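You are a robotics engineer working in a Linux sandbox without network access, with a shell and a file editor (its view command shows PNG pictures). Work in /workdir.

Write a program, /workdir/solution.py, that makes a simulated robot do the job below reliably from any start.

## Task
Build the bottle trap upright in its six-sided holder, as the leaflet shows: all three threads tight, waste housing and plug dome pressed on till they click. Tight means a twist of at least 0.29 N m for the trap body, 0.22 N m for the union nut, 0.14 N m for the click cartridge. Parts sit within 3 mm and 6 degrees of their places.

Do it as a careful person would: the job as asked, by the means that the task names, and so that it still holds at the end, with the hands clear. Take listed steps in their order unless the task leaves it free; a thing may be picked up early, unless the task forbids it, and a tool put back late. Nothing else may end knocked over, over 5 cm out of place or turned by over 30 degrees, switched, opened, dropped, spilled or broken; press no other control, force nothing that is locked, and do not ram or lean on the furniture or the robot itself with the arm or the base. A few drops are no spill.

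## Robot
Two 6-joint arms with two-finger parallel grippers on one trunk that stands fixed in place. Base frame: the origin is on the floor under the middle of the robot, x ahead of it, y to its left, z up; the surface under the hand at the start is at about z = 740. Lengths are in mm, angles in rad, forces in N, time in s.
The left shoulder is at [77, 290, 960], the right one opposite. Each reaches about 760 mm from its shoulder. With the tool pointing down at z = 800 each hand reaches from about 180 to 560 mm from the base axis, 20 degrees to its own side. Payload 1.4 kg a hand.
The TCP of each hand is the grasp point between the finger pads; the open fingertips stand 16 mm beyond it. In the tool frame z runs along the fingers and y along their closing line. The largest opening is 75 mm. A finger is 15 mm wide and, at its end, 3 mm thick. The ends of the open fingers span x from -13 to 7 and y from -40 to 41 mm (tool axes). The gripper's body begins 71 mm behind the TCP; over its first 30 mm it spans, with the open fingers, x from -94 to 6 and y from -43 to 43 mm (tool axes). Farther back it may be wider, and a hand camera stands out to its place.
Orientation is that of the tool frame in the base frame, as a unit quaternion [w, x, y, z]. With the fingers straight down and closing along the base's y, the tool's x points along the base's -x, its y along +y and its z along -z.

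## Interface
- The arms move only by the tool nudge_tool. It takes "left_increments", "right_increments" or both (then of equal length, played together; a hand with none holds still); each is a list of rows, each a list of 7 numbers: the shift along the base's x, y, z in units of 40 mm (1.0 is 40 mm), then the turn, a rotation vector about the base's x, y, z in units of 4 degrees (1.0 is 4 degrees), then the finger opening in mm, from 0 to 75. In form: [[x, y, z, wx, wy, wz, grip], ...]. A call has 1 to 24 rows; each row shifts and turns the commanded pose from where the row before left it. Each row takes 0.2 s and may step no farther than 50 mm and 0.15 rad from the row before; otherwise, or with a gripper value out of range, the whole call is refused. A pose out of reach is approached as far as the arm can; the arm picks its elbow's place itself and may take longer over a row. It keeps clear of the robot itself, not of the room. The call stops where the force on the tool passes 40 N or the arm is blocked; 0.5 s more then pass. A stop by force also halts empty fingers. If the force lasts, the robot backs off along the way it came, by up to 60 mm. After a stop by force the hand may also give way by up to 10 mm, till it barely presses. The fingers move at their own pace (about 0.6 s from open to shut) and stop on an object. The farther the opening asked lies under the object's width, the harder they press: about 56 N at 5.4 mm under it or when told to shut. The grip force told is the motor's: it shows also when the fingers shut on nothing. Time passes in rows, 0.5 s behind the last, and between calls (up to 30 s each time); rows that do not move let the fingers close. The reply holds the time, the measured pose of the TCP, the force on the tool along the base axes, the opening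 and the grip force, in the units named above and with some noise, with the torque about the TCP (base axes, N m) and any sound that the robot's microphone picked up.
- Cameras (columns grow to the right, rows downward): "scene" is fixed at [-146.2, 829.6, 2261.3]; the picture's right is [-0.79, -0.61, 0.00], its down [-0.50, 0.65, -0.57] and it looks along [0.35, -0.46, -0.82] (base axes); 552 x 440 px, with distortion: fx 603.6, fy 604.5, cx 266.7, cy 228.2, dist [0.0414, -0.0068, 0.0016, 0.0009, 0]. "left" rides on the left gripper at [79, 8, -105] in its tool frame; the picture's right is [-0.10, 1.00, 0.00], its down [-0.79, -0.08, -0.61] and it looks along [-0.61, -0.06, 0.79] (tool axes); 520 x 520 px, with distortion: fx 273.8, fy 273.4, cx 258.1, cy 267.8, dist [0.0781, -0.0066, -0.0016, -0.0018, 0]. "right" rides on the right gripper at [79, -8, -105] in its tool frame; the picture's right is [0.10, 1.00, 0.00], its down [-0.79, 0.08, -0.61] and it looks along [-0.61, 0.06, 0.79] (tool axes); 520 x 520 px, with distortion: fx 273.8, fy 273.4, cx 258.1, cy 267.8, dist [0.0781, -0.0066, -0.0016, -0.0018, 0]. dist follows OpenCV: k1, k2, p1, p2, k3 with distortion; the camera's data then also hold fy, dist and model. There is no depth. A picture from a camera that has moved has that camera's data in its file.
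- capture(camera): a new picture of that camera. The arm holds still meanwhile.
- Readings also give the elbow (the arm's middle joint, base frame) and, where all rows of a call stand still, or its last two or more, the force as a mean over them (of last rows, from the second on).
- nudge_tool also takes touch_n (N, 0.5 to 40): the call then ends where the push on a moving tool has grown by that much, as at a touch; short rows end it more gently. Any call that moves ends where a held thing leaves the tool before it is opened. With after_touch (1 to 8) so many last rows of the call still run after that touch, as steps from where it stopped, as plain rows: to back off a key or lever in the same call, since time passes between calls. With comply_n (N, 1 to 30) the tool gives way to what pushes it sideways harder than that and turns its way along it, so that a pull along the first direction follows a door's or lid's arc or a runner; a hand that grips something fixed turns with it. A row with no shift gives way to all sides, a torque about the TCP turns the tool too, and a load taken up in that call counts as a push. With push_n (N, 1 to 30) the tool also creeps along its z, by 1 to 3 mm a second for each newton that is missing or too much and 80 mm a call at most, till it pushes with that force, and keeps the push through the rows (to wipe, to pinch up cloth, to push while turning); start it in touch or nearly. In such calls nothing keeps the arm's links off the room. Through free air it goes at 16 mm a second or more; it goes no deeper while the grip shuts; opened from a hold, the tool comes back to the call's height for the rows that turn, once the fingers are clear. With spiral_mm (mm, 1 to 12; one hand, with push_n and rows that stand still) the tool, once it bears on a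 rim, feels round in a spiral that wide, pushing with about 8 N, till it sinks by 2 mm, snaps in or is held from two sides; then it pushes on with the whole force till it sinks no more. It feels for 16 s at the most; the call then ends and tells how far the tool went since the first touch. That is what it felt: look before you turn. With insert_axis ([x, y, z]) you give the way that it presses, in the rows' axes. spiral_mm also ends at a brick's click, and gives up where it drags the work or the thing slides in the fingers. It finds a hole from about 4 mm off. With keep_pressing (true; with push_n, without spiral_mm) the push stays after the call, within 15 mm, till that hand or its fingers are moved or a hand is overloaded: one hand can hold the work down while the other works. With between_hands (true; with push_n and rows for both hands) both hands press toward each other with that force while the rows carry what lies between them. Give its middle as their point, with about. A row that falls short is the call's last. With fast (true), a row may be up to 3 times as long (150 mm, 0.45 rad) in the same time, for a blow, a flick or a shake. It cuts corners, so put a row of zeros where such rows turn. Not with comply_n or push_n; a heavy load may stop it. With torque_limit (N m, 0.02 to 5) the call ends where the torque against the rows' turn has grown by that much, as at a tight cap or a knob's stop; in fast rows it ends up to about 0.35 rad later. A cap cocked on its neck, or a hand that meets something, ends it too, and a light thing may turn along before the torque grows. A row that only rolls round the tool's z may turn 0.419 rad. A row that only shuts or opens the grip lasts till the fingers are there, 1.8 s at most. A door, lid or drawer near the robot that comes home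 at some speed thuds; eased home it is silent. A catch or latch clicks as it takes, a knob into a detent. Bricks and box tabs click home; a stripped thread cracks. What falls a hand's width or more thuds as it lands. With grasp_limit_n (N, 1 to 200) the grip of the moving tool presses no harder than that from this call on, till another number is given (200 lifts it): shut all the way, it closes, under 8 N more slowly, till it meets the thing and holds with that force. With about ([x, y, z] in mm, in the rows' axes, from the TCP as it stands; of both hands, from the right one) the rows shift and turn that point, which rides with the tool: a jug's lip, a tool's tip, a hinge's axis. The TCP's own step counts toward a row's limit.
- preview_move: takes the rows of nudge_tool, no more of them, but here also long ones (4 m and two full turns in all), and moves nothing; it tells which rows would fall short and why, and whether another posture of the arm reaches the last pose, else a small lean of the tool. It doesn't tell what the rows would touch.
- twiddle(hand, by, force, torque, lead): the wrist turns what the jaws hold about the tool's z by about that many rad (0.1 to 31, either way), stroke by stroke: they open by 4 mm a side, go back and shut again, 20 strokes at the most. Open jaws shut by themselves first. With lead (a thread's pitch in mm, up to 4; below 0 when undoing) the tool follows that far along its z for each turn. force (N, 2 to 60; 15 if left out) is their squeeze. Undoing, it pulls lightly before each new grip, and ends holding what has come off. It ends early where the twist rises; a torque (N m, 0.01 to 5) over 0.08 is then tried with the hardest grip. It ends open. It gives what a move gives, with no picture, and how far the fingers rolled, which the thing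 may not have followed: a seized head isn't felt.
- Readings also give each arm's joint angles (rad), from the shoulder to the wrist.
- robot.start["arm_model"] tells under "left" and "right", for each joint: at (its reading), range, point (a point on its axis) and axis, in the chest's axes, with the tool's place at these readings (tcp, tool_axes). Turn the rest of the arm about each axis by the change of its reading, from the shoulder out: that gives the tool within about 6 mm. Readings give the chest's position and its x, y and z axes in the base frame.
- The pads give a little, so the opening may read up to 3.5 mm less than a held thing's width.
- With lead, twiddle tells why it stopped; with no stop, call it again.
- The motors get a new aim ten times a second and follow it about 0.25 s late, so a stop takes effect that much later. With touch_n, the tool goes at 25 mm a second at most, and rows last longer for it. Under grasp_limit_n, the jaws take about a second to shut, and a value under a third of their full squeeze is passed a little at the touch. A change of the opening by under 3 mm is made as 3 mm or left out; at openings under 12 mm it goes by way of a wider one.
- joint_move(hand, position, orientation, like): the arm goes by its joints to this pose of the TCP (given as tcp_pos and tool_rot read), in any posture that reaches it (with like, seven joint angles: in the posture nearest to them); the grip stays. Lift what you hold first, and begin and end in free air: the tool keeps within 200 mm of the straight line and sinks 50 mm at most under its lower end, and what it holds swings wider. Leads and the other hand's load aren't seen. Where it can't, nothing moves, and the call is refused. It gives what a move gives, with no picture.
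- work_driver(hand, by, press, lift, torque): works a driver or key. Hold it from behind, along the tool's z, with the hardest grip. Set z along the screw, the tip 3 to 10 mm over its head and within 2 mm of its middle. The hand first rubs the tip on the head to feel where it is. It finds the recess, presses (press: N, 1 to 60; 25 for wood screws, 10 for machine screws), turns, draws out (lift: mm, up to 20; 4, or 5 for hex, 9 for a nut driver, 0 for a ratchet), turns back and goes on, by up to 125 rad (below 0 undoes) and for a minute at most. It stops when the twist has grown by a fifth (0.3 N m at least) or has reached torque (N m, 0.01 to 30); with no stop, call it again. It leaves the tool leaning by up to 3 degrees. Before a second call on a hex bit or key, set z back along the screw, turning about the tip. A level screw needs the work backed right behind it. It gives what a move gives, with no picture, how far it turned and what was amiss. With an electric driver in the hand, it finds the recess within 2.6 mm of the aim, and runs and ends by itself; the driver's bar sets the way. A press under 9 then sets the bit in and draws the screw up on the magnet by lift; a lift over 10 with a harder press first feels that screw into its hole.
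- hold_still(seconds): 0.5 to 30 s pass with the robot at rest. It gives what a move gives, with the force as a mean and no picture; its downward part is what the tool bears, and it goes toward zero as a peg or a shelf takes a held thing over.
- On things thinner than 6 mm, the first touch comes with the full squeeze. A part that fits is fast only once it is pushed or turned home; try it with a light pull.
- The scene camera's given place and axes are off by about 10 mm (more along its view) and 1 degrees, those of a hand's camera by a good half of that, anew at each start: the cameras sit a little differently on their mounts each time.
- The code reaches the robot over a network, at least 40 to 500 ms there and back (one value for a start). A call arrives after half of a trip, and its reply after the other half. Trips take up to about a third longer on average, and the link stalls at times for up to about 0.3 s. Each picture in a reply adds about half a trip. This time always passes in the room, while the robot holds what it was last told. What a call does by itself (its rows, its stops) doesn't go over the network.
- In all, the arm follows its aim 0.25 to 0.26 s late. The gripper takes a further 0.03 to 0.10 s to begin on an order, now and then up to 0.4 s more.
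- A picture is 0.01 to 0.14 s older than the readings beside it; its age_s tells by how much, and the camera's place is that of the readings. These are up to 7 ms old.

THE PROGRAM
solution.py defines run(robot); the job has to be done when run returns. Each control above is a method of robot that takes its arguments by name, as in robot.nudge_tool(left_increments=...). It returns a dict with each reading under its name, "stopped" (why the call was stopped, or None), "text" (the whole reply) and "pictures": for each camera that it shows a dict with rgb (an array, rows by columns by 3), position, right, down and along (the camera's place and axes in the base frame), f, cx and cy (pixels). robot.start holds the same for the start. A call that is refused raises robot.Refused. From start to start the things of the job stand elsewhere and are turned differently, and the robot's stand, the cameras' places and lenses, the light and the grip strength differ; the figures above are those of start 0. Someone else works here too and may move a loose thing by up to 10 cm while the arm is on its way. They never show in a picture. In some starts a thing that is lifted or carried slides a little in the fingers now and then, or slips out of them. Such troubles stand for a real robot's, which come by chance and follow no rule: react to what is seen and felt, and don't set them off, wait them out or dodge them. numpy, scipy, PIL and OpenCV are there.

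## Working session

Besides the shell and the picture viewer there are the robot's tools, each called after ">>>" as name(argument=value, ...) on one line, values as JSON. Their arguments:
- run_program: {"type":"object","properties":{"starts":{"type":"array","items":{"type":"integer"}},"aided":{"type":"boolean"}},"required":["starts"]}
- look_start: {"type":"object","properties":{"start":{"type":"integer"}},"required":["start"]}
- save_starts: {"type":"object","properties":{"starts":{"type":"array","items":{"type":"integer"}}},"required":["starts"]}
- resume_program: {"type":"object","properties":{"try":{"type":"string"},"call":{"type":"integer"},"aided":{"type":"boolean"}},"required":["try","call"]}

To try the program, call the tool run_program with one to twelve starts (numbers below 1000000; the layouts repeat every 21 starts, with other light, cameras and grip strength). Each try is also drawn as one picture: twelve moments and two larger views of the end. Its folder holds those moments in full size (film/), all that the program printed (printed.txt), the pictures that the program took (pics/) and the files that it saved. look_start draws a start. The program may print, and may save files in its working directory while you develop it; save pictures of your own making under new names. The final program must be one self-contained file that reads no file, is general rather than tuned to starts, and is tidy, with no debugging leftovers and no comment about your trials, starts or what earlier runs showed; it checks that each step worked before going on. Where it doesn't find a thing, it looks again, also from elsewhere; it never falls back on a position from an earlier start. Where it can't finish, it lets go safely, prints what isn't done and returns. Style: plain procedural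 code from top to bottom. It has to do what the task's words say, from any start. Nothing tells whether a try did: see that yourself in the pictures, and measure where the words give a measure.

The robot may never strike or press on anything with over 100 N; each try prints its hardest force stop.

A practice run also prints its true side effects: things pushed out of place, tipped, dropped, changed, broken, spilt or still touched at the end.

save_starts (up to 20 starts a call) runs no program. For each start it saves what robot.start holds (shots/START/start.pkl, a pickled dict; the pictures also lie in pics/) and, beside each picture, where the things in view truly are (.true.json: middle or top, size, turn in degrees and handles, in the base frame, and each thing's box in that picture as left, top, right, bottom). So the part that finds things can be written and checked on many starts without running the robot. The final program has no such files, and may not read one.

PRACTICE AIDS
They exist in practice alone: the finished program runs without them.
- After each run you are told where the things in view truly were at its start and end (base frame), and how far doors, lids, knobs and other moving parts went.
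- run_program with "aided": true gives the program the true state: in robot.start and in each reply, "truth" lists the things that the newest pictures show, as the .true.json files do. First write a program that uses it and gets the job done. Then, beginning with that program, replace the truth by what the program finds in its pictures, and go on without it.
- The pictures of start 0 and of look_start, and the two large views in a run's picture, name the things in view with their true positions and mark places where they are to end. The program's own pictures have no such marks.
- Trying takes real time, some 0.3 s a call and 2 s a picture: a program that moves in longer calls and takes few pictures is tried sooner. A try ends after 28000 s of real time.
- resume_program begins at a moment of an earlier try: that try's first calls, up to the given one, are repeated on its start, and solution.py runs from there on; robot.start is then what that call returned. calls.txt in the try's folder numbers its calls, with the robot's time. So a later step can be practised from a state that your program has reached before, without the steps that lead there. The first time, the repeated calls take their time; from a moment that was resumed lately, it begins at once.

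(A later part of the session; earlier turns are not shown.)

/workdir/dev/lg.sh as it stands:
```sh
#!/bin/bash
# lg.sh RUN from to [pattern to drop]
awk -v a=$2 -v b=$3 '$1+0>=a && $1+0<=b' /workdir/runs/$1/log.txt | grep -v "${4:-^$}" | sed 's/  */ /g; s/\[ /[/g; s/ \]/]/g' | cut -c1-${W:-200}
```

>>> resume_program(try="060_start87", call=442, aided=true)

```text
start 87: the program ran to its end; ended at 836 s after 105 calls; force stops 0; side effects: none; picture: runs/066_start87/film.png
truly, at the start (base frame, mm): trap cup middle [386.0, -95.0, 769.0], turned 112.0 degrees; cup seal middle [356.0, -299.0, 756.0], turned -138.0 degrees; dip tube middle [588.0, -27.0, 790.0], turned 158.0 degrees; cone washer middle [304.0, -354.0, 758.0], turned -135.0 degrees; basin gasket middle [626.0, -97.0, 744.0], turned -161.0 degrees; waste strainer middle [438.0, -432.0, 751.0], turned 71.0 degrees; trap body middle [686.0, -160.0, 766.0], turned -142.0 degrees; union nut middle [402.0, -204.0, 752.0], turned -18.0 degrees; waste housing middle [711.0, -22.0, 764.0], turned 124.0 degrees; click cartridge middle [501.0, -279.0, 759.0], turned -12.0 degrees; plug dome middle [382.0, -580.0, 751.0], turned 154.0 degrees
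truly, at the end (base frame, mm): trap cup middle [509.0, -226.0, 777.0], turned 162.0 degrees; cup seal middle [509.0, -226.0, 794.0], turned -177.0 degrees; dip tube middle [510.0, -226.0, 874.0], turned -4.0 degrees; cone washer middle [304.0, -354.0, 758.0], turned -135.0 degrees; basin gasket middle [626.0, -97.0, 744.0], turned -161.0 degrees; waste strainer middle [438.0, -432.0, 751.0], turned 71.0 degrees; trap body middle [511.0, -218.0, 832.0], turned 79.0 degrees; union nut middle [397.0, -210.0, 752.0], turned -22.0 degrees; waste housing middle [711.0, -22.0, 764.0], turned 124.0 degrees; click cartridge middle [282.0, 41.0, 751.0], turned -131.0 degrees; plug dome middle [382.0, -580.0, 751.0], turned 154.0 degrees; leaflet middle [751.0, -384.0, 873.0], turned -126.0 degrees
```

>>> resume_program(try="060_start90", call=547, aided=true)

```text
start 90: the program ran to its end; ended at 966 s after 127 calls; force stops 0; side effects: none; picture: runs/067_start90/film.png
truly, at the start (base frame, mm): trap cup middle [423.0, 323.0, 769.0], turned 143.0 degrees; cup seal middle [465.0, -217.0, 756.0], turned -90.0 degrees; dip tube middle [541.0, 202.0, 790.0], turned -17.0 degrees; cone washer middle [465.0, -285.0, 758.0], turned -90.0 degrees; basin gasket middle [306.0, -375.0, 744.0], turned -24.0 degrees; waste strainer middle [486.0, -496.0, 751.0], turned 85.0 degrees; trap body middle [622.0, 280.0, 766.0], turned -111.0 degrees; union nut middle [398.0, -103.0, 752.0], turned -11.0 degrees; waste housing middle [501.0, 125.0, 764.0], turned 10.0 degrees; click cartridge middle [552.0, -179.0, 751.0], turned 142.0 degrees; plug dome middle [656.0, -409.0, 751.0], turned 177.0 degrees
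truly, at the end (base frame, mm): trap cup middle [520.0, -50.0, 777.0], turned -33.0 degrees; cup seal middle [520.0, -51.0, 794.0], turned -55.0 degrees; dip tube middle [521.0, -51.0, 874.0], turned -142.0 degrees; cone washer middle [465.0, -285.0, 758.0], turned -90.0 degrees; basin gasket middle [306.0, -375.0, 744.0], turned -24.0 degrees; waste strainer middle [486.0, -496.0, 751.0], turned 85.0 degrees; trap body middle [527.0, -46.0, 832.0], turned 34.0 degrees; union nut middle [398.0, -103.0, 752.0], turned -11.0 degrees; waste housing middle [497.0, 127.0, 764.0], turned 10.0 degrees; click cartridge middle [564.0, -164.0, 751.0], turned 52.0 degrees; plug dome middle [656.0, -409.0, 751.0], turned 177.0 degrees; leaflet middle [798.0, -45.0, 873.0], turned -93.0 degrees
the tube is out of reach: trying again
```

```bash
cd /workdir/dev; W=150 ./lg.sh 066_start87 400 900 'reg |see |resting' | head -40; echo; W=150 ./lg.sh 067_start90 500 900 'reg |see |resting' | head -50
```

```text
 442 ===== build_in tube t677 cpu1
 442 FIND AGAIN tube [545. -159. 958.] T[tube [467.0, -98.0] yaw 76.0 tilt 92 z [736.0, 780.0]]
 446 found 2 missing [] tube 0.47[735. -253. 758.]
 450 found 4 missing ['tube'] tube 0.38
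 458 found 8 missing [] tube 0.58[467. -97. 752.]
 462 found 10 missing [] tube 0.58[470. -98. 753.]
 462 found again [519. -106. 753.] [-0.99 0.17 0.01] T[tube [468.0, -98.0] yaw 81.0 tilt 90 z [735.0, 777.0]]
 462 direct tube 126 0.00
 462 ===== shift_part tube t726 cpu34
 462 move tube 0.66 [440. -70. 756.]
 462 take tube right 0 [90. -54. 0.] q2 1.99
 466 resting tube 14 0.46/136 [1.4 0.7 0.7] [-0.1 -0.8 0.] T[tube [468.0, -98.0] yaw 81.0 tilt 90 z [735.0, 777.0]]
 472 resting tube 4 0.63/139 [0.6 -0.6 -0.5] [-0. -0.1 0.6] T[tube [468.0, -98.0] yaw 81.0 tilt 90 z [735.0, 777.0]]
 479 held tube 0.59/139 [-2.9 -0.1 2.5] [0.1 -0.3 0.1] gap 30.6 T[tube [450.0, -96.0] yaw 82.0 tilt 90 z [783.0, 824.0]]
 479 taken True gap 30.6
 491 lowered 14.2 of 14.0 at [368.1 -17.3 757.2] lag [3.5 0.8 -2.9] F [-1.2, -1.6, 5.4] T [0.1, 0.11, -0.01] gap 30.6
 495 resting tube 20 0.62/136 [-5.5 6.2 -0.6] [0.2 0.2 -0.5] T[tube [397.0, -34.0] yaw 53.0 tilt 90 z [739.0, 773.0]]
 495 direct tube 325 0.38
 495 take tube right 0 [-90. 78. 0.] q2 1.64
 498 resting tube 14 0.80/100 [0.2 -0.3 0.1] [-0.5 -0.7 0.2] T[tube [397.0, -34.0] yaw 53.0 tilt 90 z [739.0, 773.0]]
 504 resting tube 4 0.74/93 [1.9 -1.5 -0.5] [1. 1.3 -0.2] T[tube [397.0, -34.0] yaw 53.0 tilt 90 z [739.0, 773.0]]
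 509 resting tube 4 0.69/100 [0.5 0.2 0.4] [0.2 0.2 0.] T[tube [397.0, -34.0] yaw 53.0 tilt 90 z [739.0, 773.0]]
 514 held tube 0.61/100 [-2.5 0. 1.4] [0. 0.1 -0.1] gap 30.6 T[tube [392.0, -34.0] yaw 53.0 tilt 90 z [790.0, 828.0]]
 514 taken True gap 30.6
 514 ===== put_in tube right t800 cpu41
 519 watch left [489. -105. 923.]
 521 reg r [0. 0. 0.] 0.00/0
 521 reg l [-1.9 -0.7 1.7] 0.56/340
 521 see body 0.62(0.62)/267 moved [0. 0. -0.1] at [0. 0. 127.9] lean [0.3 -0.1] T[body [511.0, -218.0] yaw 79.0 tilt 0 z [796.0, 868.0]]
 521 see tube 0.71(0.62)/204 moved [-3.9 -0.4 1.4] at [-5. -0.4 149.5] lean [1.3 -0.4] T[tube [505.0, -227.0] yaw -4.0 tilt 1 z [889.0, 990.0]]
 524 reg r [0.2 0.3 0.8] 0.71/28
 524 reg l [-1.8 -0.8 1.6] 0.55/340
 524 see body 0.77(0.68)/303 moved [0.1 -0. 0.1] at [0.2 -0. 127.9] lean [0.4 -0.] T[body [511.0, -218.0] yaw 79.0 tilt 0 z [796.0, 868.0]]
 524 see tube 0.72(0.68)/187 moved [0.1 -0.1 0.3] at [0.9 -0.2 137.8] lean [-0.4 -0.2] T[tube [509.0, -227.0] yaw -4.0 tilt 1 z [878.0, 978.0]]
 527 reg r [-2. -0.9 1.6] 0.84/28
 527 reg l [-1.9 -0.8 1.5] 0.54/342
 527 see body 0.79(0.78)/300 moved [0. 0.1 -0.] at [0.2 0.1 127.9] lean [0.4 0.] T[body [511.0, -218.0] yaw 79.0 tilt 0 z [796.0, 868.0]]
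 527 see tube 0.68(0.67)/188 moved [0.4 -0.3 0.1] at [-0. -0.6 132.8] lean [0.1 -0.] T[tube [509.0, -227.0] yaw -4.0 tilt 0 z [873.0, 973.0]]
 542 lowered 46.7 of 46.0 at [501.7 -227. 903.] lag [-1.1 0.3 -4.2] F [-0.5, -0.2, 2.1] T [-0.02, 0.07, 0.0] gap 30.6
 545 ===== check_seat tube right t836 cpu44

 547 ===== build_in tube t775 cpu1
 547 FIND AGAIN tube [525. -20. 978.] T[tube [558.0, 122.0] yaw 149.0 tilt 90 z [733.0, 779.0]]
 551 found 2 missing [] tube 0.40[706. 127. 763.]
 556 found 4 missing [] tube 0.57[551. 126. 753.]
 560 found 6 missing [] tube 0.46[719. 116. 757.]
 560 found again [714. 66. 759.] [0.09 1. -0.03] T[tube [550.0, 126.0] yaw 149.0 tilt 90 z [738.0, 774.0]]
 560 direct tube 0 0.00
 560 ===== shift_part tube t806 cpu29
 560 TROUBLE the tube is out of reach
 560 ===== build_in tube t806 cpu29
 560 FIND AGAIN tube [714. 66. 759.] T[tube [550.0, 126.0] yaw 149.0 tilt 90 z [738.0, 774.0]]
 564 found 2 missing [] tube 0.72[551. 125. 754.]
 568 found 4 missing [] tube 0.60[551. 125. 754.]
 568 found again [577. 168. 754.] [-0.52 -0.85 0.01] T[tube [550.0, 126.0] yaw 149.0 tilt 90 z [738.0, 774.0]]
 568 direct tube 24 0.00
 568 ===== shift_part tube t833 cpu49
 568 move tube 0.43 [481. 230. 756.]
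 568 take tube left 1 [90. -66. 0.] q2 0.79
 572 resting tube 14 0.64/136 [-0.5 0.2 1.2] [0.7 -0.4 0.4] T[tube [550.0, 126.0] yaw 149.0 tilt 90 z [738.0, 774.0]]
 581 resting tube 4 0.68/136 [-0.3 1.3 0.7] [-0.1 0.1 0.3] T[tube [550.0, 126.0] yaw 149.0 tilt 90 z [738.0, 774.0]]
 589 held tube 0.64/136 [2.4 -0. 0.2] [0. -0.1 0.] gap 30.6 T[tube [542.0, 118.0] yaw 150.0 tilt 90 z [786.0, 825.0]]
 589 taken True gap 30.6
 602 lowered 11.5 of 14.0 at [480.4 253.3 761.6] lag [-0. -0.1 -6.4] F [1.5, 0.8, 13.4] T [0.1, -0.11, -0.05] gap 30.6
 606 resting tube 20 0.64/136 [0.9 0.4 0.4] [-0.1 -0. 0.3] T[tube [480.0, 280.0] yaw 2.0 tilt 90 z [736.0, 775.0]]
 606 direct tube 268 0.56
 606 take tube left 0 [-90. 54. 0.] q2 1.35
 609 resting tube 14 0.73/121 [-1.2 -0.1 -1.4] [-0.1 -0. 0.1] T[tube [480.0, 280.0] yaw 2.0 tilt 90 z [736.0, 775.0]]
 615 resting tube 4 0.81/100 [-0.1 0.4 -0.] [1.2 0. 0.1] T[tube [480.0, 280.0] yaw 2.0 tilt 90 z [736.0, 775.0]]
 625 held tube 0.85/100 [1. -0.3 -0.7] [-0.1 1.9 0.1] gap 30.6 T[tube [479.0, 294.0] yaw 2.0 tilt 91 z [785.0, 825.0]]
 625 taken True gap 30.6
 625 ===== put_in tube left t920 cpu56
 629 watch right [446. -144. 921.]
 631 reg l [-1.9 -2.6 0.9] 0.79/75
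 631 reg r [-0.5 0.2 1.5] 0.68/293
 631 see body 0.74(0.72)/317 moved [0.1 -0. -0.1] at [0.1 -0. 127.9] lean [0.4 0.1] T[body [527.0, -45.0] yaw 34.0 tilt 0 z [796.0, 868.0]]
 631 see tube 0.68(0.67)/205 moved [0.2 0.1 -0.1] at [-4.3 -0.7 148.6] lean [-0.2 0.6] T[tube [515.0, -51.0] yaw -142.0 tilt 179 z [888.0, 989.0]]
 637 reg l [-1.5 -1.7 0.1] 0.74/88
 637 reg r [-0.4 0.2 1.4] 0.68/294
 637 see body 0.75(0.74)/317 moved [0.1 -0. -0.1] at [0.2 -0. 127.8] lean [0.5 0.1] T[body [527.0, -45.0] yaw 34.0 tilt 0 z [796.0, 868.0]]
 637 see tube 0.73(0.66)/188 moved [0.5 0.7 -0.6] at [0.2 0.8 135.1] lean [0.1 0.] T[tube [520.0, -49.0] yaw -142.0 tilt 180 z [875.0, 975.0]]
 643 reg l [-0.6 -1.1 0.4] 0.78/96
 643 reg r [0. -0.3 1.3] 0.68/295
 643 see body 0.74(0.73)/328 moved [-0. -0. 0.] at [0.2 -0.1 127.8] lean [0.5 0.1] T[body [527.0, -45.0] yaw 34.0 tilt 0 z [796.0, 868.0]]
 643 see tube 0.71(0.62)/187 moved [0.8 1.1 0.5] at [1.3 1.4 131.5] lean [-0.2 -0.1] T[tube [521.0, -49.0] yaw -142.0 tilt 179 z [871.0, 972.0]]
 649 reg l [-0.5 -1.1 -0.] 0.78/94
 649 reg r [0.2 -0. 1.2] 0.68/295
 649 see body 0.75(0.74)/327 moved [-0. 0. -0.] at [0.1 -0.1 127.8] lean [0.5 0.2] T[body [527.0, -45.0] yaw 34.0 tilt 0 z [796.0, 868.0]]
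 649 see tube 0.72(0.66)/188 moved [-0.1 -0.2 0.] at [0.1 -0.4 131.2] lean [-0.1 -0.1] T[tube [520.0, -51.0] yaw -142.0 tilt 180 z [871.0, 971.0]]
 669 lowered 45.6 of 46.0 at [514.8 -46.5 912.6] lag [0.6 0.1 -3.] F [2.0, -2.7, 2.8] T [0.12, 0.25, 0.03] gap 30.6
 672 ===== check_seat tube left t965 cpu59
```

```bash
cd /workdir/dev && wc -l src/*.py
```

```text
    91 src/10_math.py
   117 src/20_arm.py
   214 src/30_move.py
   234 src/40_see.py
    49 src/45_shapes.py
    75 src/46_parts.py
   131 src/50_fixed.py
    56 src/55_world.py
   137 src/60_cal.py
    34 src/65_survey.py
   165 src/66_find.py
   186 src/70_grasp.py
   184 src/75_handle.py
    41 src/80_press.py
   120 src/85_screw.py
   340 src/90_steps.py
  2174 total
```

```bash
cd /workdir/dev && cat src/90_steps.py src/66_find.py
```

```text
# ---------------------------------------------------------------- the steps of the job

def loose_parts():
    return [name for name in PARTS if name not in S.built and name not in [held.name for held in S.hold.values()]]


def survey():
    """Learns the arms' errors and where everything is."""
    for hand in SIDE:
        park(hand)
    if not any(find_workplace([look("scene")]) > 0.4 for _ in range(3)):
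        raise Trouble("the holder isn't to be seen")
    views = []
    for hand in SIDE:
        views += calibrate(hand)
        park(hand)
    views += look_round()
    for view in views:
        locate_view(view)
    find_leaflet(views)
    missing = find_parts(views, list(PARTS))
    if missing:
        views += look_round(views)
        missing = find_parts(views, missing)
        find_parts(views, missing, fallen=True)
    S.unseen, S.lost_at = False, S.fixed["holder"][0]


def rise_clear(hand):
    """Draws a hand back and up from the table."""
    for _ in range(4):
        pose = backed(aim(hand), 40)
        if aim(hand)[0][2] < TABLE + 130 and slack(hand, pose, JOINT_LOW[2]) > 0.02:
            go_straight(hand, pose)


def find_closely(name, views, least):
    """Finds a fallen part in some pictures, and adds nearer ones of where it seems to be till it stays there; tells whether it does."""
    spots = []
    while len(spots) < 4 and not find_parts(views, [name], True, least if spots else 0.33):
        spot = centre_of(name, S.places[name])
        if any(norm(spot - earlier) < 30 for earlier in spots):
            return True
        del S.places[name]
        spots.append(spot)
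        for _ in range(2):
            views.append(view_of(spot, 240, views))
    return False


def find_again(name, foot):
    """Looks for a part that isn't where it was: close by, then farther round, then on all the table."""
    S.places.pop(name, None)
    for hand in SIDE:
        rise_clear(hand)
    S.unseen, S.lost_at, views = True, np.array([*foot[:2], TABLE]), []
    for spots in ([S.lost_at] * 2, [S.lost_at + 110 * level(a) for a in np.arange(4) * np.pi / 2]):
        for spot in spots:
            views.append(view_of(spot, 300, views))
        if find_closely(name, views, 0.45):
            break
    else:
        views += look_round(views)
        if not find_closely(name, views, 0.35) and name in find_parts(views, loose_parts(), True):
            raise Trouble(f"the {name} isn't to be found")
    S.unseen, pose = False, S.places[name]
    if name == "tube" and (foot - centre_of(name, pose))[:2] @ pose[1][:2, 2] > 0 and not standing(pose):
        S.places[name] = compose(pose, (PARTS[name].height * UP, rx(np.pi)))  # its ends look alike, but it topples away from its foot


def lift(hand):
    """Lifts the held part off the table, or clear of the tower."""
    foot = place(here(hand), S.hold[hand].pose[0])
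    top = max(pose[0][2] + top_of(name) for name, pose in tower())
    shift_by(hand, (15 + max(top - foot[2], 0) * (norm((foot - S.fixed["holder"][0])[:2]) < 20)) * UP, 8)


def take(name, hand, way):
    """Picks a resting part up; tells whether that worked, and else notes where the part now is."""
    hold, (width, _, aside) = grasp(name, *way), PARTS[name].grips[way[0]]
    park(OTHER[hand])
    S.grip[hand], S.watcher = opening_for(name, way[0]), None
    S.tried.append(compose(grounded(name, S.places[name]), hold))
    travel(hand, backed(S.tried[-1]))
    for within in (14, 4, 4, 4):
        before = S.places[name]
        fit = see_resting(look(hand), name, before, within)
        if fit.support < (0.3 if within > 4 else 0.15):
            find_again(name, before[0])
            return False
        S.places[name], goal = fit.pose, compose((fit.pose[0] + headroom(name, fit.pose), fit.pose[1]), hold)
        if within > 4:
            balls, nearest = hand_balls(hand, S.grip[hand]), surroundings(obstacles([name]))
            if not merit(hand, compose(grounded(name, fit.pose), hold), balls, nearest, 4.5, 0.5):
                return False
            go_straight(hand, backed(goal, 30))
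            go_straight(hand, goal, 10)
        settle(hand, goal)
        if norm(here(hand)[0] - goal[0]) > 6:
            go_straight(hand, backed(here(hand)))
            return False
        if within == 4 and norm(fit.pose[0] - before[0]) < 2:
            break
    seen = compose(invert(here(hand)), fit.pose)[0]
    set_grip(hand, 0, grasp_limit_n=12 if aside else PARTS[name].squeeze)
    if not max(width - 5, 1.2) < S.gap[hand] < width + 4:
        let_loose(hand, opening_for(name, way[0]))
        return False
    at, R = invert(hold if aside else grasp(name, *way[:3]))
    S.hold[hand] = SimpleNamespace(name=name, way=way, width=min(width, S.gap[hand]), rest=S.places.pop(name), pose=(np.array([seen[0], at[1], seen[2]]), R))
    lift(hand)
    go_straight(hand, backed(aim(hand), 40))
    view = look(hand)
    fit = see_held(view, name)
    if fit.support > 0.33 and not way[3]:
        S.hold[hand].pose = compose(invert(view.tool), fit.pose)
    return True


def let_go(hand, pose, strained=True):
    """Opens the fingers on a part that will rest at a pose, and draws them back."""
    held = S.hold.pop(hand)
    S.places[held.name] = pose
    let_loose(hand, 14 if by_wall(held.name) else opening_for(held.name, held.way[0]), strained)


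def put_down(hand, pose):
    """Sets the held part down on the table."""
    name = S.hold[hand].name
    at, R = compose(pose, invert(S.hold[hand].pose))
    park(OTHER[hand])
    travel(hand, (at + 40 * UP, R))
    start = at + 10 * UP, R
    go_straight(hand, start, 8)
    settle(hand, start)
    lower(hand, start, UP, 14, 8)
    let_go(hand, pose)
    fit = see_resting(look(hand), name, pose, 20)
    if fit.support > 0.33:
        S.places[name] = fit.pose


def shift_part(name):
    """Puts a part where there is room to take it well; tells whether that worked."""
    options = pick_options(name)
    plan = plan_move(name, options) if options else (0,)
    if not plan[0]:
        S.lost_at = S.places.pop(name)[0]
        raise Trouble(f"the {name} is out of reach")
    _, hand, way, pose = plan
    if take(name, hand, way):
        put_down(hand, pose)
        return True
    return False


def fetch(name):
    """Takes a part in such a way that it can be put in its place; gives the hand and the part's turn there."""
    shifts = 0
    for _ in range(8):
        worth, *plan = plan_direct(name, pick_options(name))
        if worth <= (0.3, 0.1, 0.0)[min(shifts, 2)]:
            shifts += shift_part(name)
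        elif take(name, *plan[:2]):
            return plan[0], plan[2]
    raise Trouble(f"the {name} can't be picked up")


def put_in(name, hand, yaw):
    """Brings the held part over the one that it goes on and lowers it till it rests there; a ring stays just above, to be dropped."""
    part = PARTS[name]
    top = top_of(part.mate) + (PARTS[part.mate].seat if part.mate in PARTS else 0)
    above, depth = max(rise(name), top - part.seat) + 20, top - part.seat - part.let_go
    at, R = compose(seat_pose(name, yaw, above), invert(S.hold[hand].pose))
    travel(hand, (at + 14 * UP, R))
    go_straight(hand, (at, R), 5)
    down = at - (above - part.let_go) * UP, R
    watch(OTHER[hand], place(S.fixed["holder"], top * UP), [(at, R), down, backed(down)])
    if depth < 0:
        line_up(name, hand, yaw, -depth, 0.8, 6)
        return
    for trial in range(7):
        (at, R), axis = line_up(name, hand, yaw, 4, 0.8, 5)
        start = at + 2 * axis + (0.4 + 0.2 * trial) * (trial > 1) * level(2.4 * trial), R
        steer(hand, start, 3)
        settle(hand, start)
        if lower(hand, start, axis, depth + 2, 2 + part.free) > depth - 1:
            return
        steer(hand, (start[0] + 8 * axis, R))
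    raise Trouble(f"the {name} doesn't go on the {part.mate}")


def see_seated(name, hand):
    """Measures a part in the tower: the fit, with how far it is off its place and how it leans. A ring may be wedged or hang on the rim."""
    part, pose = PARTS[name], S.places[name]
    guesses, anchor = [pose], part.height / 2
    views, _ = look_at_tower(hand, [(name, pose)])
    if by_wall(name):
        views, hang = [stencil(view, PATCHES[name][0]) for view in views], rise(name)
        guesses += [(pose[0] + hang / 2 * UP + aside * low, turn(np.cross(UP, low) * steep * hang / part.radius) @ pose[1])
                    for low in map(level, np.arange(12) * np.pi / 6) for aside, steep in ((1, 0.4), (5, 0.85))]
    fit = see_in_tower(views, name, guesses, anchor, [], upright_spread(name, *((1.5, 3) if by_wall(name) else (3, 2))))
    fit.miss, fit.lean = fit.point - place(seat_pose(name), anchor * UP), fit.pose[1][:, 2] * [1, 1, 0]
    fit.centred = fit.support > 0.26 and norm(fit.miss[:2]) < (2.8 if by_wall(name) else 5)
    return fit


def press_ring(name, hand, low):
    """Presses a ring down with the open fingers, one on its high side and one on its low side, toward which it is shifted by low."""
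    part, choices = PARTS[name], []
    opening, seated = 2 * part.grips[0][2] - 2.4, seat_pose(name)[0] + part.height * UP + low
    nearest, balls = surroundings(obstacles([name, part.mate])), hand_balls(hand, opening)
    for aside in np.arange(0, 360, 10) * DEG:
        for tilt in (12, 22, 30, 43, 56):
            R = tool(bearing(low) + aside, tilt * DEG)
            pose = seated - R @ (FINGER[3] * [1, 0, 1]), R
            choices.append((merit(hand, pose, balls, nearest, elbow=BENT_ELBOW) * (0.1 + np.sin(aside) ** 2) * np.cos(tilt * DEG), pose))
    worth, (at, R) = max(choices, key=lambda choice: choice[0])
    if worth:
        S.grip[hand], depth = opening, rise(name) + 3
        start = at + depth * UP + close_in(hand, (at + depth * UP, R), [(name, S.places[name])]), R
        lower(hand, start, UP, depth, 4)
        steer(hand, start)
        go_straight(hand, backed(aim(hand)), 10)


def flatten_ring(name, hand):
    """Presses a ring down that is wedged on its way."""
    for aside in (0.8, 1.5, 2.2):
        fit = see_seated(name, hand)
        if not fit.centred or fit.miss[2] < 2.7:
            break
        press_ring(name, hand, aside * unit(fit.lean))


def check_seat(name, hand, above=0.0):
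    """Tells whether a part sits at most so far over its place, looking again from elsewhere if it doesn't seem to; gives the best fit too."""
    fits, play = [], 3 if by_wall(name) else 1
    for trial in range(4):
        if trial:
            hand = S.watcher or hand
            watch(OTHER[hand], centre_of(name, S.places[name]), [aim(hand)])
        fits.append(see_seated(name, hand))
        fit = fits[-1]
        if fit.centred and fit.miss[2] < above + 2.7 * play and norm(fit.lean) < 6 * DEG * play:
            return True, fit
    return False, max(fits, key=lambda fit: fit.support)


def make_way():
    """Moves the later parts that can't stay where they are."""
    for name in loose_parts()[1:]:
        for _ in range(4):
            if not in_the_way(name) or shift_part(name):
                break


def build_in(name):
    """Puts a part in its place, and presses it home if it is to click."""
    for lost in loose_parts():
        if lost not in S.places:
            find_again(lost, S.lost_at)
    make_way()
    hand, yaw = fetch(name)
    put_in(name, hand, yaw)
    if name in CLICKS and not any(press(hand, most) for most in (28, 34)):
        raise Trouble(f"the {name} doesn't click")
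    above = PARTS[name].let_go * (name in THREADS)
    let_go(hand, seat_pose(name, yaw, above), not by_wall(name))
    S.built.append(name)
    if by_wall(name):
        flatten_ring(name, hand)
    sits, fit = check_seat(name, hand, above + 2.5 * (name == "strainer"))  # the cartridge will draw the strainer down
    if not sits:
        S.built.remove(name)
        S.places[name], S.lost_at = fit.pose, S.fixed["holder"][0]
        if fit.support < 0.35:
            del S.places[name]
        raise Trouble(f"the {name} doesn't sit in its place")


def tighten(name):
    """Screws a part tight with the nearer hand."""
    near = min(SIDE, key=lambda hand: norm(S.fixed["holder"][0] - shoulder(hand)))
    S.watcher = None
    park(OTHER[near])
    if name == "cartridge":
        park(near)
        brace(OTHER[near])
    screw(name, near)
    free_hands()
    S.places[name] = seat_pose(name)[0], S.places[name][1]
    if not check_seat(name, near)[0]:
        raise Trouble(f"the {name} isn't screwed home")


def free_hands():
    """Puts back what the hands carry, and lets go of what they grip."""
    for hand in SIDE:
        if hand in S.hold:
            S.command[hand] = S.read[hand]
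            lift(hand)
            put_down(hand, S.hold[hand].rest)
        elif not S.grip[hand]:
            let_loose(hand, 70)


def persist(tries, step, *name):
    """Does a step; where it goes wrong, frees the hands and begins it again."""
    for left in range(tries)[::-1]:
        try:
            free_hands()
            return step(*name)
        except (Trouble, S.robot.Refused) as trouble:
            S.command = dict(S.read)
            if not left:
                raise
            print(f"{trouble}: trying again")


def run(robot):
    begin(robot)
    to_do = list(PARTS)
    try:
        persist(3, survey)
        for name in PARTS:
            persist(6, build_in, name)
            if name in THREADS:
                persist(4, tighten, name)
            to_do.remove(name)
    except (Trouble, robot.Refused) as trouble:
        print(f"Stopped, as {trouble}. Not done: {', '.join(to_do)}")
    try:
        free_hands()
        for hand in SIDE:
            park(hand)
    except (Trouble, robot.Refused) as trouble:
        print(f"The hands aren't put away, as {trouble}")
    if not to_do:
        print("The trap is built.")
# How each paint differs from the table's, as logarithms of red over green and of green over blue.
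PAINTS = {"table": (0, 0), "plain": (0.13, -0.09), "wood": (0.4, 0.32), "red": (1.1, 0.29), "blue": (-0.4, -0.68), "brass": (0.41, 1.26)}
# What gives a part away, as paint_spots takes it. The tube mirrors the table, but its mouth is dark.
PATCHES = {"plain": ("plain", 22, 17, 52, 12), "seal": ("black", 12, 27.5, 42, 3), "tube": ("black", 98, 5, 24, 4), "washer": ("blue", 14, 18, 36, 2),
           "gasket": ("red", 6, 25, 42, 2), "cartridge": ("brass", 14, 6, 32, 2)}


def shows(view, points):
    """Which points of space are in a picture's free part."""
    return in_sight(view, pixels(view, points)) & ((points - view.pose[0]) @ view.pose[1][:, 2] > 20)


def table_grid(cell):
    x, y = np.meshgrid(np.arange(-360, 381, cell), np.arange(-600, 601, cell), indexing="ij")
    return place(S.fixed["holder"], np.dstack([x, y, 0 * x]))


def paint(view, name):
    """Where a picture shows one of the paints, or black."""
    if not hasattr(view, "paints"):
        logs = np.log(cv2.GaussianBlur(view.rgb.astype(np.float32), (0, 0), 1) + 6)
        spots = table_grid(15)[6:-14, 6:-6].reshape(-1, 3)
        spots = spots[shows(view, spots)]
        logs -= np.median(sample(logs, pixels(view, spots)) if len(spots) > 20 else logs[:200].reshape(-1, 3), 0)
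        view.paints = cdist((logs[..., :2] - logs[..., 1:]).reshape(-1, 2), list(PAINTS.values())).argmin(1).reshape(view.hidden.shape).astype(np.uint8)
        view.black = logs.mean(2) < -1.15
    return np.float32(view.black if name == "black" else view.paints == list(PAINTS).index(name))


def colour_of(name):
    return PATCHES.get(name, PATCHES["plain"])[0]


def unexplained(view, colour, known):
    """Where a picture shows a paint, but not on one of the known parts."""
    mask = SimpleNamespace(**{**vars(view), "hidden": paint(view, colour)})
    for name in (name for name in known if colour in (colour_of(name), "plain")):
        for pose, (radius, _, half), _ in part_blocks(name, S.places[name]):
            hide(mask, place(pose, [radius * level(a) + z * UP for a in np.arange(8) * np.pi / 4 for z in (-half, half)]), 0)
    return mask.hidden


def stencil(view, name):
    """A picture in which nothing but one paint shows."""
    return SimpleNamespace(**{**vars(view), "store": {"planes": cv2.GaussianBlur(np.dstack([40 * paint(view, name)] * 3), (0, 0), 1.2)}})


def leaflet_outline(eye):
    """The leaflet's lower edge and the lower ends of its sides."""
    slope = ry(LEAFLET_LEAN)[:, 2]
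    foot = [([0, y, 0], [0, 1, 0]) for y in np.linspace(-LEAFLET_HALF, LEAFLET_HALF, 30)]
    sides = [(up * slope + [0, y, 0], slope) for y in (-LEAFLET_HALF, LEAFLET_HALF) for up in np.arange(4, 70, 4)]
    return [np.array(column, float) for column in zip(*foot, *sides)]


def find_leaflet(views):
    """Finds the leaflet by where it covers the table."""
    start = S.fixed["leaflet"]
    line = place(start, [[20, y, 20] for y in range(-300, 301, 50)])
    views = sorted(views, key=lambda view: -shows(view, line).sum())[:8]
    masks = [stencil(view, "table") for view in views]
    guesses = [(start[0], start[1] @ rz(a * DEG)) for a in sorted(range(-20, 21, 4), key=abs)]
    S.fixed["leaflet"] = locate(masks, leaflet_outline, guesses, spread_in(start[1], [30, 75, 0.5], [0.1, 0.1, 3])).pose
    S.leaflet_doubt = np.zeros(3)


def unscreened(eye, points):
    """Which points neither the leaflet nor the robot's trunk covers, seen from a place."""
    ends = np.array([(TRUNK + side * (TRUNK_HALF + 4) - eye) / (points - eye + 1e-6) for side in (-1, 1)])
    past_trunk = np.maximum(ends.min(0).max(-1), 0) > np.minimum(ends.max(0).min(-1), 1)
    page = invert(compose(S.fixed["leaflet"], (np.zeros(3), ry(LEAFLET_LEAN))))
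    eye, points = place(page, eye), place(page, points)
    crossing = eye + (points - eye) * (eye[0] / np.minimum(eye[0] - points[..., :1], -1e-6))
    return past_trunk & ((points[..., 0] < 0) | (np.abs(crossing[..., 1]) > LEAFLET_HALF + 5))


def paint_spots(views, known, colour, height, radius, clear, count):
    """The places at a height over the table where the pictures agree on a ring of paint with none at the distance clear round it."""
    cell = 5
    grid = table_grid(cell) + height * UP
    total, weights = 0, 0.1
    for view in views:
        sight = view.pose[0] - grid
        weight = shows(view, grid) * unscreened(view.pose[0], grid) * (sight[..., 2] / norm(sight)) ** 2 * (300 / np.maximum(norm(sight), 250)) ** 2
        total, weights = total + weight * sample(unexplained(view, colour, known), pixels(view, grid)), weights + weight
    plan = cv2.GaussianBlur(np.float32(total / weights), (0, 0), 0.6)
    cells = np.dstack(np.indices(plan.shape)[::-1])
    ring, round_it = ([sample(plan, cells + r / cell * level(a)[:2]) for a in np.arange(12) * np.pi / 6] for r in (radius, clear))
    page = place(invert(S.fixed["leaflet"]), grid)
    free = (page[..., 0] < -5) | (np.abs(page[..., 1]) > LEAFLET_HALF + 15)
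    scores = (free * (np.mean(ring, 0) - np.percentile(round_it, 75, 0))).ravel()
    grid, paints = grid.reshape(-1, 3), (free * plan ** 3).ravel() + 1e-9
    spots = [grid[k] for k in peaks(scores, grid, 0.9 * clear, count) if scores[k] > max(0.25 * scores.max(), 0.05)]
    for _ in range(3):
        spots = [np.average(grid, 0, paints * (norm(grid - spot) < 0.9 * clear)) for spot in spots]
    return spots


def rest_poses(name, fallen):
    """The ways in which a part may rest on the table: its turns, its middle's height, and by how many degrees its lean may differ."""
    part, yaws = PARTS[name], np.arange(0, 360, 15) * DEG
    turns = yaws[:4] if name == "cup" else yaws if name == "body" else [0]
    upright = [([rz(yaw) @ rx(flip) for yaw in turns], part.height / 2, 0.5) for flip in (0, np.pi)]
    lying = [([rz(yaw) @ rx(np.pi / 2 + part.slope) @ rz(roll) for yaw in yaws], part.lying, 7 if name == "cartridge" else 4 if fallen else 2)
             for roll in ((-0.25, np.pi + 0.25) if name == "body" else (0,))]
    leaning = [([swing(UP, UP + 0.35 * level(yaw)) for yaw in yaws[::3]], 0.47 * part.height + 0.3 * part.radius, 7)]
    if not fallen:
        return lying if name in LYING else upright[:1]
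    if name == "cartridge":
        return lying
    return upright[:1 if by_wall(name) or name == "tube" else 2] + lying * (part.height > 15) + leaning * (part.height < 60)


def ground_under(spot):
    """The height of the table, the rack's rails or the wooden plates at a spot."""
    tops = [pose[0][2] + half[2] for pose, half, _ in fixed_blocks("holder") + fixed_blocks("rack")[:2]
            if (np.abs(place(invert(pose), spot))[:2] < np.add(half[:2], 3)).all()]
    return max([TABLE] + tops)


def best_views(views, spot, radius):
    """The few nearest pictures that show all of a spot from above."""
    ring = spot + radius * np.array([level(a) for a in np.arange(6)] + [UP])
    merits = [(shows(view, ring) & unscreened(view.pose[0], ring)).mean() ** 3 * (view.pose[0] - spot)[2] / max(norm(view.pose[0] - spot), 200) ** 2
              for view in views]
    return [views[k] for k in np.argsort(merits)[::-1][:3] if merits[k] > 0.4 * max(merits)]


def fit_resting(views, name, spot, turns, height, lean):
    """Fits a part that rests in one of some turns with its middle near a spot."""
    part = PARTS[name]
    middle = np.array([*spot[:2], ground_under(spot) + height])
    views = best_views(views, middle, part.radius)
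    if not views:
        return SimpleNamespace(score=0)
    spread = spread_in(np.eye(3), [7, 7, max(2, 0.7 * lean)], [lean, lean, 8 if len(turns) > 1 else 0.01])
    outline = part_outline(name, anchor=part.height / 2, spacing=4)
    fit = locate(views, outline, [(middle, R) for R in turns], spread)
    alone = [fit_pose([view], outline, fit.pose, [2] * 3 + [DEG] * 3, (3, 1.5)) for view in views]
    fit.score = np.average([own.support for own in alone], weights=[own.count + 1 for own in alone]) - 0.005 * fit.strayed
    fit.score -= 0.06 * (lean > 1 and standing(fit.pose))
    fit.pose = place(fit.pose, -part.height / 2 * UP), fit.pose[1]
    return fit


def find_parts(views, names, fallen=False, least=0.35):
    """Finds parts in pictures of the table, the clearest first, away from those that are known; gives the names of those not found."""
    finds, sought, known = [], {}, [name for name in S.places if name not in names]
    for name in names:
        for rest in rest_poses(name, fallen):
            patch = PATCHES[name if name in PATCHES and (name != "tube" or rest[1] > PARTS[name].radius) else "plain"]
            sought.setdefault(patch, []).append((name, rest))
    for patch, rests in sought.items():
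        for spot in paint_spots(views, known, *patch):
            if all(norm((spot - centre_of(other, S.places[other]))[:2]) > 15 for other in known):
                finds += [(fit_resting(views, name, spot, *rest), name) for name, rest in rests]
            for view in views:
                view.store.clear()
    missing = list(names)
    for fit, name in sorted(finds, key=lambda find: -find[0].score):
        alike = [centre_of(other, pose) for other, pose in S.places.items() if other not in missing and colour_of(other) == colour_of(name)]
        if name in missing and fit.score > least and all(norm((centre_of(name, fit.pose) - at)[:2]) > 35 for at in alike):
            S.places[name] = fit.pose
            missing.remove(name)
    return missing
```

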